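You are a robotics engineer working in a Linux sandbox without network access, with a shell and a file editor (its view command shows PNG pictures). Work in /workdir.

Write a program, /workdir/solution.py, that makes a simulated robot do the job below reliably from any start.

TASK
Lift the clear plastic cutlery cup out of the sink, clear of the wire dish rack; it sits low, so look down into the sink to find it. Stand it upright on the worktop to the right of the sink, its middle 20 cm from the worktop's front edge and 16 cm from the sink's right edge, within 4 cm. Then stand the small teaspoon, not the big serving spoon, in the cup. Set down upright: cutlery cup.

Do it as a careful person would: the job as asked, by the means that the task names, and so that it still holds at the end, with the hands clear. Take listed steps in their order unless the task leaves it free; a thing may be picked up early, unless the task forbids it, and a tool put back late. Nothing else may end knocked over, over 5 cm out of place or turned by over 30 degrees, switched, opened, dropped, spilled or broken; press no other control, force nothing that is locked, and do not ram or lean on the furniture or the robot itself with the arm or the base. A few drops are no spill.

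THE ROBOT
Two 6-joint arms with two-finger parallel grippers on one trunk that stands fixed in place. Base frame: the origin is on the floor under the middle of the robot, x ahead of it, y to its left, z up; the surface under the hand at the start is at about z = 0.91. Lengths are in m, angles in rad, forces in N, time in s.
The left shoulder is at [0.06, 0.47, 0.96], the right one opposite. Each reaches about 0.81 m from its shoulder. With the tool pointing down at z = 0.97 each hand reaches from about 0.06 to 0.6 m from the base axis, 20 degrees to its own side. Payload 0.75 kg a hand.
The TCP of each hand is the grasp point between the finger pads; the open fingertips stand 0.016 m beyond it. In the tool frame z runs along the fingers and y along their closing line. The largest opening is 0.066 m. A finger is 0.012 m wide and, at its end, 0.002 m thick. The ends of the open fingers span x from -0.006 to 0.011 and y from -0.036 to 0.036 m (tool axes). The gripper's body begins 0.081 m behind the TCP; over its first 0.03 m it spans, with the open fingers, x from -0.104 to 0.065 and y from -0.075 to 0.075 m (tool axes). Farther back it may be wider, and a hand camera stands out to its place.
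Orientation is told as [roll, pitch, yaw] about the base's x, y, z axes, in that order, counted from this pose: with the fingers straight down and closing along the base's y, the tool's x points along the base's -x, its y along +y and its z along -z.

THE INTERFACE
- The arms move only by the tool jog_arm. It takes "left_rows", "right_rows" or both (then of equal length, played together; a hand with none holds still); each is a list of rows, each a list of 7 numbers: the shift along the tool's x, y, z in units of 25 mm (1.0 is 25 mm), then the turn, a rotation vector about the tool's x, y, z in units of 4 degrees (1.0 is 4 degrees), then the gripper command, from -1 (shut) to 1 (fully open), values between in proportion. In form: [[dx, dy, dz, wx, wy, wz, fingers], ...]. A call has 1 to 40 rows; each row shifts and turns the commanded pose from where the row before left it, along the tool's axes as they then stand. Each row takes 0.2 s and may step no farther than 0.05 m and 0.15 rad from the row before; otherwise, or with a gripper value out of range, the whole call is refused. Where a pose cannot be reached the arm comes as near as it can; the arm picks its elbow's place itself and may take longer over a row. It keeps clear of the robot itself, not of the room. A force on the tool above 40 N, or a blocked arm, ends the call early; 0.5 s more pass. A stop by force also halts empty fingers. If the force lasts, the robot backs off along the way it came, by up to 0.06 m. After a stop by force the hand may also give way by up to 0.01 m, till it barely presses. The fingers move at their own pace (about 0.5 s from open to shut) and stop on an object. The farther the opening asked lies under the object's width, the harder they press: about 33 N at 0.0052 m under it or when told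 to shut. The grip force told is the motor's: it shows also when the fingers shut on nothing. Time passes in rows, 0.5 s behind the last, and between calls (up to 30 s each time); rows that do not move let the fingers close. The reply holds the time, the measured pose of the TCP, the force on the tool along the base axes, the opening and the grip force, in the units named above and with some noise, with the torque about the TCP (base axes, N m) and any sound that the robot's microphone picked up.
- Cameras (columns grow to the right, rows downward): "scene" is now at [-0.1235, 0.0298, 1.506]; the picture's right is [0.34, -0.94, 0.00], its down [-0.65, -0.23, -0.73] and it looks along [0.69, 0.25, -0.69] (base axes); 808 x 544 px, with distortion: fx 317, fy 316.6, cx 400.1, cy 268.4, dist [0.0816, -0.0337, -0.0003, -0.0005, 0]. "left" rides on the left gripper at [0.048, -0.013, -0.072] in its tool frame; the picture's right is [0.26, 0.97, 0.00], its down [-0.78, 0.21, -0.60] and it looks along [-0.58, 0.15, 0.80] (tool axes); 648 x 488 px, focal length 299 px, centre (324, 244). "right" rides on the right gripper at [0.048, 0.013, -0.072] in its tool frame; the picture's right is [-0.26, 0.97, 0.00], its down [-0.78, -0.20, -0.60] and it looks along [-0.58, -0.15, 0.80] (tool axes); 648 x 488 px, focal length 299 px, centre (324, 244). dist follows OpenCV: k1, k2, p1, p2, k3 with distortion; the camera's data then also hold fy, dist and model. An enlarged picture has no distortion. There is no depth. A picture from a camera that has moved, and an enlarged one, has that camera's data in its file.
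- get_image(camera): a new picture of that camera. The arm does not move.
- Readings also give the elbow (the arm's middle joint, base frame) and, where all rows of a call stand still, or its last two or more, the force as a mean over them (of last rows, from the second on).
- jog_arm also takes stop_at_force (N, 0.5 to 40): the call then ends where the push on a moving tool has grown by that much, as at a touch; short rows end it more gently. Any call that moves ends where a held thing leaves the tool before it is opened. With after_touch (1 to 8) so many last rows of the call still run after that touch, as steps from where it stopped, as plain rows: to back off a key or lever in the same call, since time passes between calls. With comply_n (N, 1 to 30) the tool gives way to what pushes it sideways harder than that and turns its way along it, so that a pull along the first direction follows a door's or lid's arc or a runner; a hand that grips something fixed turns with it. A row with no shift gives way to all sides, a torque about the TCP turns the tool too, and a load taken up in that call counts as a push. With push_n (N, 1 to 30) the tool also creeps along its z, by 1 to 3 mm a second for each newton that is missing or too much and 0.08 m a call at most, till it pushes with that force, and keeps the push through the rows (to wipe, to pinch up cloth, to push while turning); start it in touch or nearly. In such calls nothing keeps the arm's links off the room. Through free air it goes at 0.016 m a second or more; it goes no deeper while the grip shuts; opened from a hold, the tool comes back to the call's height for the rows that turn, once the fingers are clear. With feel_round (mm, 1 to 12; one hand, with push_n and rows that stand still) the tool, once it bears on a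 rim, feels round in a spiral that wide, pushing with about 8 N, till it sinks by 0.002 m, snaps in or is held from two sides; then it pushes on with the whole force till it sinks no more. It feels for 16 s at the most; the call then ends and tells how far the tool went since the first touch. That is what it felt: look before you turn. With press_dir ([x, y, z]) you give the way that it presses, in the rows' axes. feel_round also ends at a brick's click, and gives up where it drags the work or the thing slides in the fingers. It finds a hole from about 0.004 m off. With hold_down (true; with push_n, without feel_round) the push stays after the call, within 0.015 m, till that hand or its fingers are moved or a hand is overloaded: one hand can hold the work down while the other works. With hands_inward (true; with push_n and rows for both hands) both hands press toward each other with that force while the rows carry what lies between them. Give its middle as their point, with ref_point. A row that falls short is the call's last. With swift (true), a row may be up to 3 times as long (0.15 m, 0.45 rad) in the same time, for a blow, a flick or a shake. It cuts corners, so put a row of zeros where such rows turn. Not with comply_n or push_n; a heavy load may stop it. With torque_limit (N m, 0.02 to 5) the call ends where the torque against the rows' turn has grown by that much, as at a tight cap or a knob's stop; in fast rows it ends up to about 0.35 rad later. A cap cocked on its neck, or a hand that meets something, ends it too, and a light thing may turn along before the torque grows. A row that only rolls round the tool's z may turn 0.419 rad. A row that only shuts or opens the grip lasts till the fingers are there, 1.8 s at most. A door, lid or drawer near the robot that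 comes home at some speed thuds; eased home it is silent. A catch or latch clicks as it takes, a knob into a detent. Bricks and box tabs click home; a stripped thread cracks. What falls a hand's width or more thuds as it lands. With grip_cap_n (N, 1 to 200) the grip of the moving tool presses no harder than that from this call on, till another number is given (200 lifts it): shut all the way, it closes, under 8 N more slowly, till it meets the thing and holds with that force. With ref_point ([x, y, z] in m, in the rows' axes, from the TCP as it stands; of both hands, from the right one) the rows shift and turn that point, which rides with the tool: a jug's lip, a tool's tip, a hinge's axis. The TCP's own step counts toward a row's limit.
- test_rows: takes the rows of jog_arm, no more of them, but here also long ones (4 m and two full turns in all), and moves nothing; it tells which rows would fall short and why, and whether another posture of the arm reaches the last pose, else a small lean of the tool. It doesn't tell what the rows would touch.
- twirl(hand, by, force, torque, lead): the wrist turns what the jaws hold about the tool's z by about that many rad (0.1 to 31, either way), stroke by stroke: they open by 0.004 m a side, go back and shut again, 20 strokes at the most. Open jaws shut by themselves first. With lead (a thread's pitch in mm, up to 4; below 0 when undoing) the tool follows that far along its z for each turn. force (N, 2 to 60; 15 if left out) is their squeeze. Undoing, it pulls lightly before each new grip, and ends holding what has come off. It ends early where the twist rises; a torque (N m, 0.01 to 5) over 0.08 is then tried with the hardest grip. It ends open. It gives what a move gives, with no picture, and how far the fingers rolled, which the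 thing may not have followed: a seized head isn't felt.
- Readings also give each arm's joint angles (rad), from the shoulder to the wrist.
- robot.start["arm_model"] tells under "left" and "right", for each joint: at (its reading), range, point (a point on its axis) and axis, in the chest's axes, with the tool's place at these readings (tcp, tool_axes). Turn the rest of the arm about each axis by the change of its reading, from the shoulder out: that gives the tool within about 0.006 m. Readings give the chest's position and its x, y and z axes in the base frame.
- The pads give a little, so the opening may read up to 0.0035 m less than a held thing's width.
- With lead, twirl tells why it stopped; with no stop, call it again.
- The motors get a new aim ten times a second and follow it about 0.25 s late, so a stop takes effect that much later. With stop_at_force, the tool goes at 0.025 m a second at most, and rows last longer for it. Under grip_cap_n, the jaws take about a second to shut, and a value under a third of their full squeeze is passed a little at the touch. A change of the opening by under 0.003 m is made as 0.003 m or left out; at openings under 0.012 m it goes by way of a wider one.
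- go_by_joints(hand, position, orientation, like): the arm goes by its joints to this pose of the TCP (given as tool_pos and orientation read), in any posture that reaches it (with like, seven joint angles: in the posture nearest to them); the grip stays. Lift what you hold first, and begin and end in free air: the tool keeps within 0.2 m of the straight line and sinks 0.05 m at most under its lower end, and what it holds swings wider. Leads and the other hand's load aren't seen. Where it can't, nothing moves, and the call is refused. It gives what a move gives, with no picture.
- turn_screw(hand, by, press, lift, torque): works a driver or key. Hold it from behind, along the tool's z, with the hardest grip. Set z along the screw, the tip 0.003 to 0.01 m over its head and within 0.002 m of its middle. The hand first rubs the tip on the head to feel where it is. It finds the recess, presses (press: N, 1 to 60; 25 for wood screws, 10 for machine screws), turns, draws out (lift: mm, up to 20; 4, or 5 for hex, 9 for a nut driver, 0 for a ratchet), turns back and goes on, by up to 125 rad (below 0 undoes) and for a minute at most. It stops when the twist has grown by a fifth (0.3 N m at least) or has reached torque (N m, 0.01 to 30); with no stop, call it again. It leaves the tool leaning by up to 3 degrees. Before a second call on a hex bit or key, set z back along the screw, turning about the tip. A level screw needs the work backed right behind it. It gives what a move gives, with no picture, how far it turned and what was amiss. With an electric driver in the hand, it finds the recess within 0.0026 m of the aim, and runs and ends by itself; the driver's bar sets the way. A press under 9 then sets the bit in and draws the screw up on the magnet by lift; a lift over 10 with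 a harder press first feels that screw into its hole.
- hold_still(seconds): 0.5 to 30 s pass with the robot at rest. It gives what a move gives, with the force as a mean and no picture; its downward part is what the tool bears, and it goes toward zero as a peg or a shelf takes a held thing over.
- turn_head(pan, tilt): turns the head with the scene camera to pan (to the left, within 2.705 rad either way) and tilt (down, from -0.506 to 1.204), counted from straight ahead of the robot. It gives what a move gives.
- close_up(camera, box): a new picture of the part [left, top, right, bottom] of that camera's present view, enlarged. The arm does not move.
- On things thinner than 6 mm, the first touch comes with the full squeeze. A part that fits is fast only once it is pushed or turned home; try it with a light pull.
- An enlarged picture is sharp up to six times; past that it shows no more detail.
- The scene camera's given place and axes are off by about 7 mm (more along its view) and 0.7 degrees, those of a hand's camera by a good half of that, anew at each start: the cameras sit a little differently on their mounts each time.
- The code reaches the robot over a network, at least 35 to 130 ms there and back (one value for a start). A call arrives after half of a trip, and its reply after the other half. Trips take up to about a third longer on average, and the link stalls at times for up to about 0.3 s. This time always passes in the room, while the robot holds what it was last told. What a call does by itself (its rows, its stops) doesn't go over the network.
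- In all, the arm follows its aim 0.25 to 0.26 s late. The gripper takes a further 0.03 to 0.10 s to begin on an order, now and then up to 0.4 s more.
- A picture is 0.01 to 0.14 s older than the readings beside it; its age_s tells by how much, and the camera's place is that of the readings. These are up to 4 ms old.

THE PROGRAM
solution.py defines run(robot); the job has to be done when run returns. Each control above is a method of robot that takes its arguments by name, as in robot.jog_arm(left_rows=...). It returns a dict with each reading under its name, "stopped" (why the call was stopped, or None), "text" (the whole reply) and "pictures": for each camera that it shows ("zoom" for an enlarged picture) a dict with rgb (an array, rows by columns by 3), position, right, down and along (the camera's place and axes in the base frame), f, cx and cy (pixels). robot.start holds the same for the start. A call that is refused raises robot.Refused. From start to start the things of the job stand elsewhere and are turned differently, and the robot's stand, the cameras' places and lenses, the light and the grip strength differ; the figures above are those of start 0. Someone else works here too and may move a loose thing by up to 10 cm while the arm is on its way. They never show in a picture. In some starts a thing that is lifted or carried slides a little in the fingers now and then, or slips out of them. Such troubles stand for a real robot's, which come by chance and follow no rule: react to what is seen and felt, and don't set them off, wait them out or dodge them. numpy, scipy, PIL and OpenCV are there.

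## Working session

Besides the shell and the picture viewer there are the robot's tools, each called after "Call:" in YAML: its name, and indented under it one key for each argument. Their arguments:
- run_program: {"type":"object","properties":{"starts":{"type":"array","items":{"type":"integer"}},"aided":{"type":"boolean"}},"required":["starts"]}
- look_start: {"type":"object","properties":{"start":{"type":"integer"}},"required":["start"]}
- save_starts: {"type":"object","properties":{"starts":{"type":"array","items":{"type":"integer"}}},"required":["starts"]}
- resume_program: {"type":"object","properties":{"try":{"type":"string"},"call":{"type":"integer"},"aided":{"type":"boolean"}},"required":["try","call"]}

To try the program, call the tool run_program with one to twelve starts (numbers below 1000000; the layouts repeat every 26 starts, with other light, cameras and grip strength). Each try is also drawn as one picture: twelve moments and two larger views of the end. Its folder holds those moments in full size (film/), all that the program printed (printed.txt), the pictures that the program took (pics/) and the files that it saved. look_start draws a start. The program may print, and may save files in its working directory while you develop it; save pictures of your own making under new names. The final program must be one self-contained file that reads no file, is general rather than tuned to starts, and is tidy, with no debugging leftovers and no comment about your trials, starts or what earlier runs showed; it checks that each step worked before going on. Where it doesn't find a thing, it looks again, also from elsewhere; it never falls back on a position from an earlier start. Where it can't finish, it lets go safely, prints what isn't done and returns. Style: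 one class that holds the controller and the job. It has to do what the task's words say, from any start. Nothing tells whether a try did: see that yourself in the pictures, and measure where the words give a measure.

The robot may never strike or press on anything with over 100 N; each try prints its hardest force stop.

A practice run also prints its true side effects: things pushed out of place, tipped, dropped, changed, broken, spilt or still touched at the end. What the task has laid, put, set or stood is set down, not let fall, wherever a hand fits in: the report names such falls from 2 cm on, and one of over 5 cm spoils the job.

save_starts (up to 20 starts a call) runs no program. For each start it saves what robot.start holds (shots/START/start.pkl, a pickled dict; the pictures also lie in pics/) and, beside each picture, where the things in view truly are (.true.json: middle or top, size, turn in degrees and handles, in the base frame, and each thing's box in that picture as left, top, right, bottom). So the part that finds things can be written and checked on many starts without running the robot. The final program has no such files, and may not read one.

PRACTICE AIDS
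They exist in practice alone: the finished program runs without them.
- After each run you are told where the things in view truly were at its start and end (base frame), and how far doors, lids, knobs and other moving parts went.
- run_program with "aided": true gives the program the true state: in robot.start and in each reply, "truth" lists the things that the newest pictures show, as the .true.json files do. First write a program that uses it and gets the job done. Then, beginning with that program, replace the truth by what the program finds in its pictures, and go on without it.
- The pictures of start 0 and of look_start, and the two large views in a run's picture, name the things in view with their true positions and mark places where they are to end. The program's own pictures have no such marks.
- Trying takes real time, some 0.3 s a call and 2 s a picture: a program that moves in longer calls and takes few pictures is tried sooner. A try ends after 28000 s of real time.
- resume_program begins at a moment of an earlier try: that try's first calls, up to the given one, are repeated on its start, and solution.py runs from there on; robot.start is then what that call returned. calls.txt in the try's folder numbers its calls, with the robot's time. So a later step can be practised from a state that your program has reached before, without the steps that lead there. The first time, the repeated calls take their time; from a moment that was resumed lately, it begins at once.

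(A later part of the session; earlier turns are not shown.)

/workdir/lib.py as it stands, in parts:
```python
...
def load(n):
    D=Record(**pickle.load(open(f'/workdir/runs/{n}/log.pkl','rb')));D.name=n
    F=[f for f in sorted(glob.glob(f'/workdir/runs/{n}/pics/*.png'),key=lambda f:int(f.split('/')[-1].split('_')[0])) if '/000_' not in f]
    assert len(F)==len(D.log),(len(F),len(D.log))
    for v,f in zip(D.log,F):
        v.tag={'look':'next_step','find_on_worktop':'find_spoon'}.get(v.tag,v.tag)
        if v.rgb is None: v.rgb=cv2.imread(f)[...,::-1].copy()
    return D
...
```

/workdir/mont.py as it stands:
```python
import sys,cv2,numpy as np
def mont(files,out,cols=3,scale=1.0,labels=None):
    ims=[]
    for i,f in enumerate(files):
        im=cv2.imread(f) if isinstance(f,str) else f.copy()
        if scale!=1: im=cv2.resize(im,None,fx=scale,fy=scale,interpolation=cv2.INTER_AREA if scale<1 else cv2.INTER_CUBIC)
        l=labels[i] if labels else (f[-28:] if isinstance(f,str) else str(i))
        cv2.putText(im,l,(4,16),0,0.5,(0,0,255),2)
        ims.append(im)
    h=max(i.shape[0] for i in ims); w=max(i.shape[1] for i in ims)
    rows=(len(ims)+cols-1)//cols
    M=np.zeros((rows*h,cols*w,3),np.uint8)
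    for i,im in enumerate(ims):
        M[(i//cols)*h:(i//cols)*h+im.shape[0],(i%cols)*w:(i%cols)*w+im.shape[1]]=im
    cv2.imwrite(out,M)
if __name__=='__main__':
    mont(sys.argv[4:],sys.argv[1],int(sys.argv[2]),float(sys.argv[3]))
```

View /workdir/v.png

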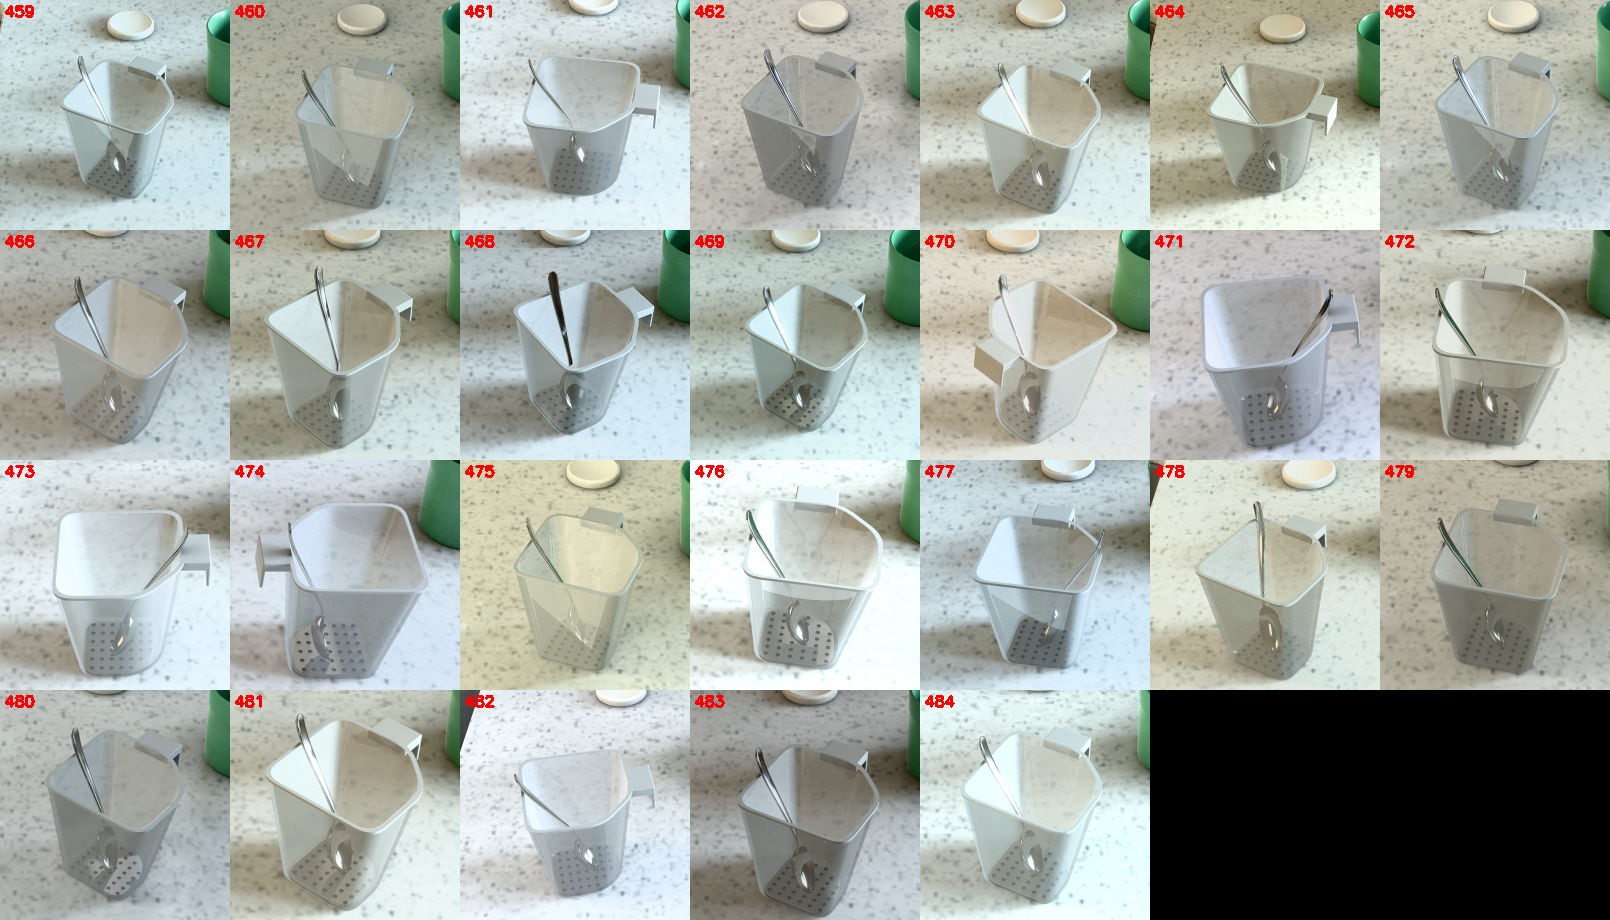

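```bash
cd /workdir && for r in 033_start460 033_start465 034_start474 034_start478; do echo == $r; grep -v "^[0-9]* [0-9.]* s [a-z_]*$" runs/$r/calls.txt | cut -c1-200 | head; done; python - <<'E'
import glob,cv2,json
from mont import mont
ims=[];L=[]
for r in ('033_start460','033_start465','034_start474','034_start478'):
    F=sorted(glob.glob('runs/%s/pics/*zoom*.png'%r),key=lambda f:int(f.split('/')[-1].split('_')[0]))
    fs=[json.load(open(f[:-4]+'.json')).get('f') or json.load(open(f[:-4]+'.json')).get('fx') for f in F]
    W=[f for f,k in zip(F,fs) if abs(k-fs[-3])<8 or abs(k-fs[0])<8]
    print(r,len(F),len(W))
    W=W[1:][-8:]
    for f in W+[W[-1]]*(8-len(W)):
        im=cv2.imread(f);h,w=im.shape[:2];ims.append(cv2.resize(im[h//6:,w//8:w*5//8],(230,260),interpolation=cv2.INTER_AREA));L.append(r[-3:]+' '+f.split('/')[-1][:3])
mont(ims,'v.png',8,1,L)
E
```

```text
== 033_start460
== 033_start465
== 034_start474
== 034_start478
033_start460 38 10
033_start465 31 8
034_start474 29 8
034_start478 31 8
```

View /workdir/v.png

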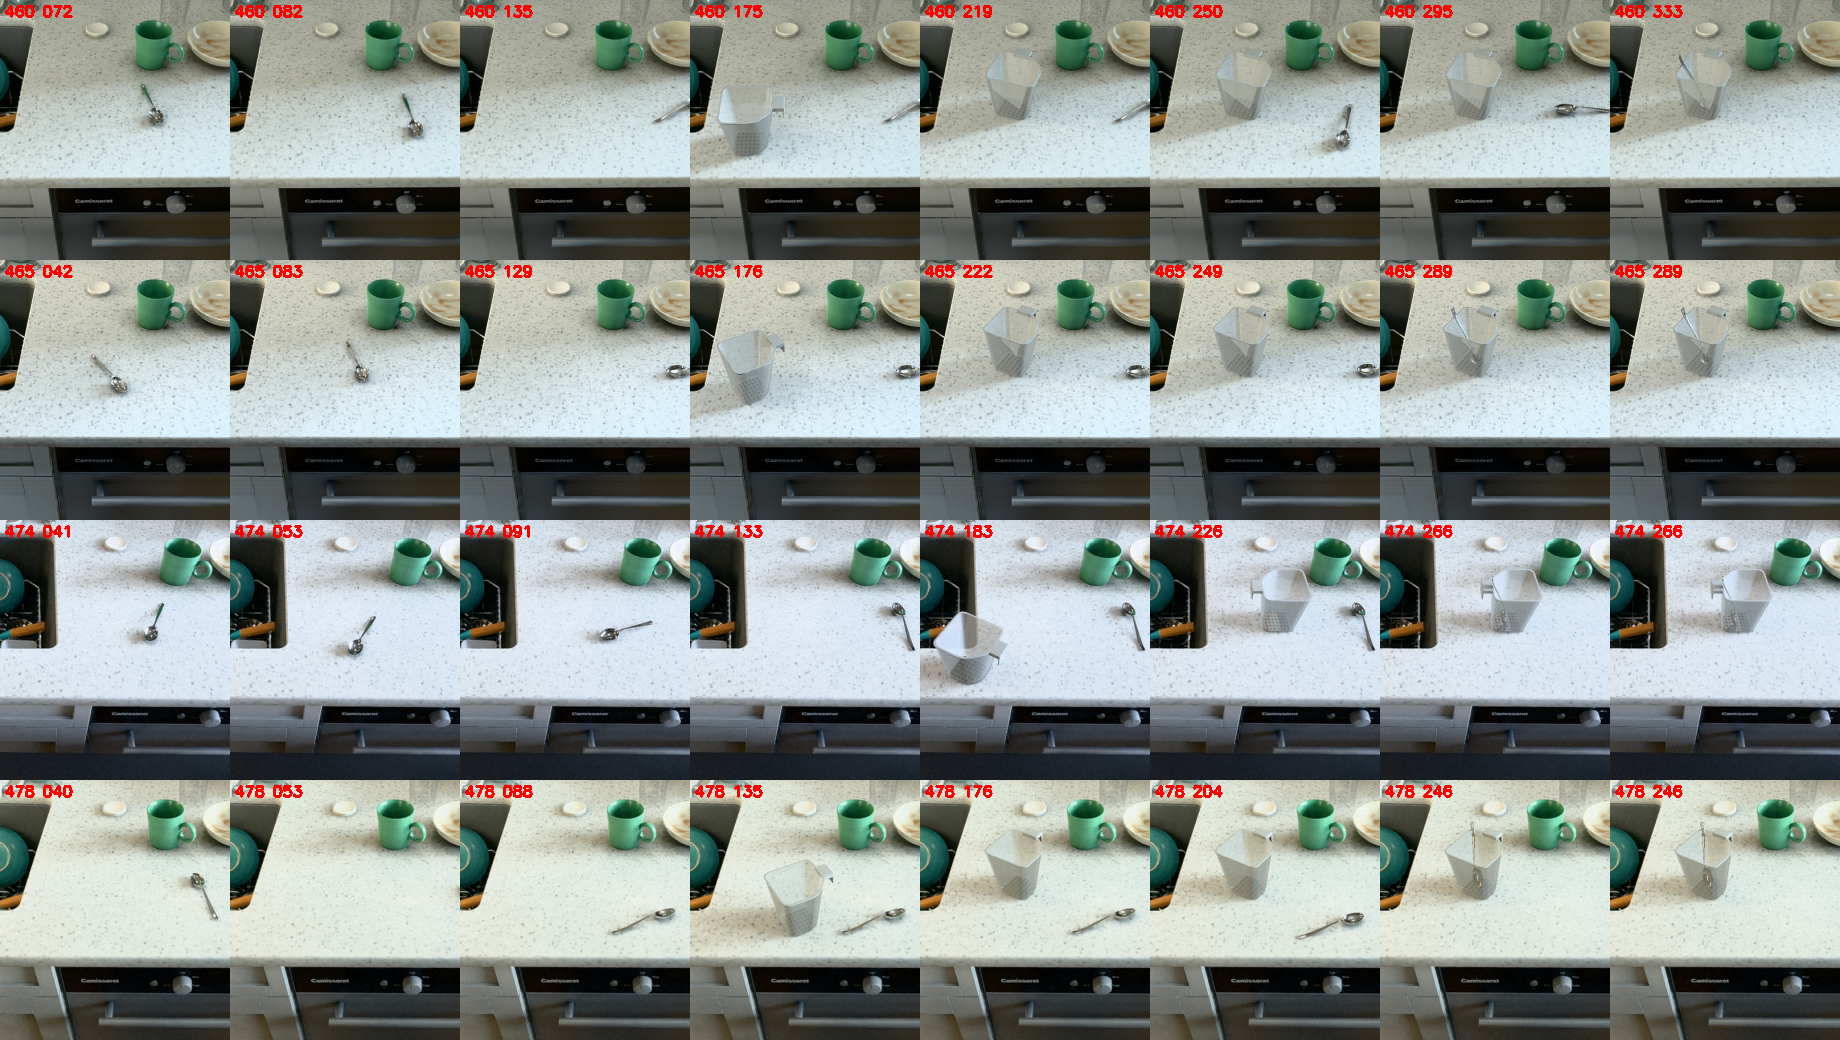

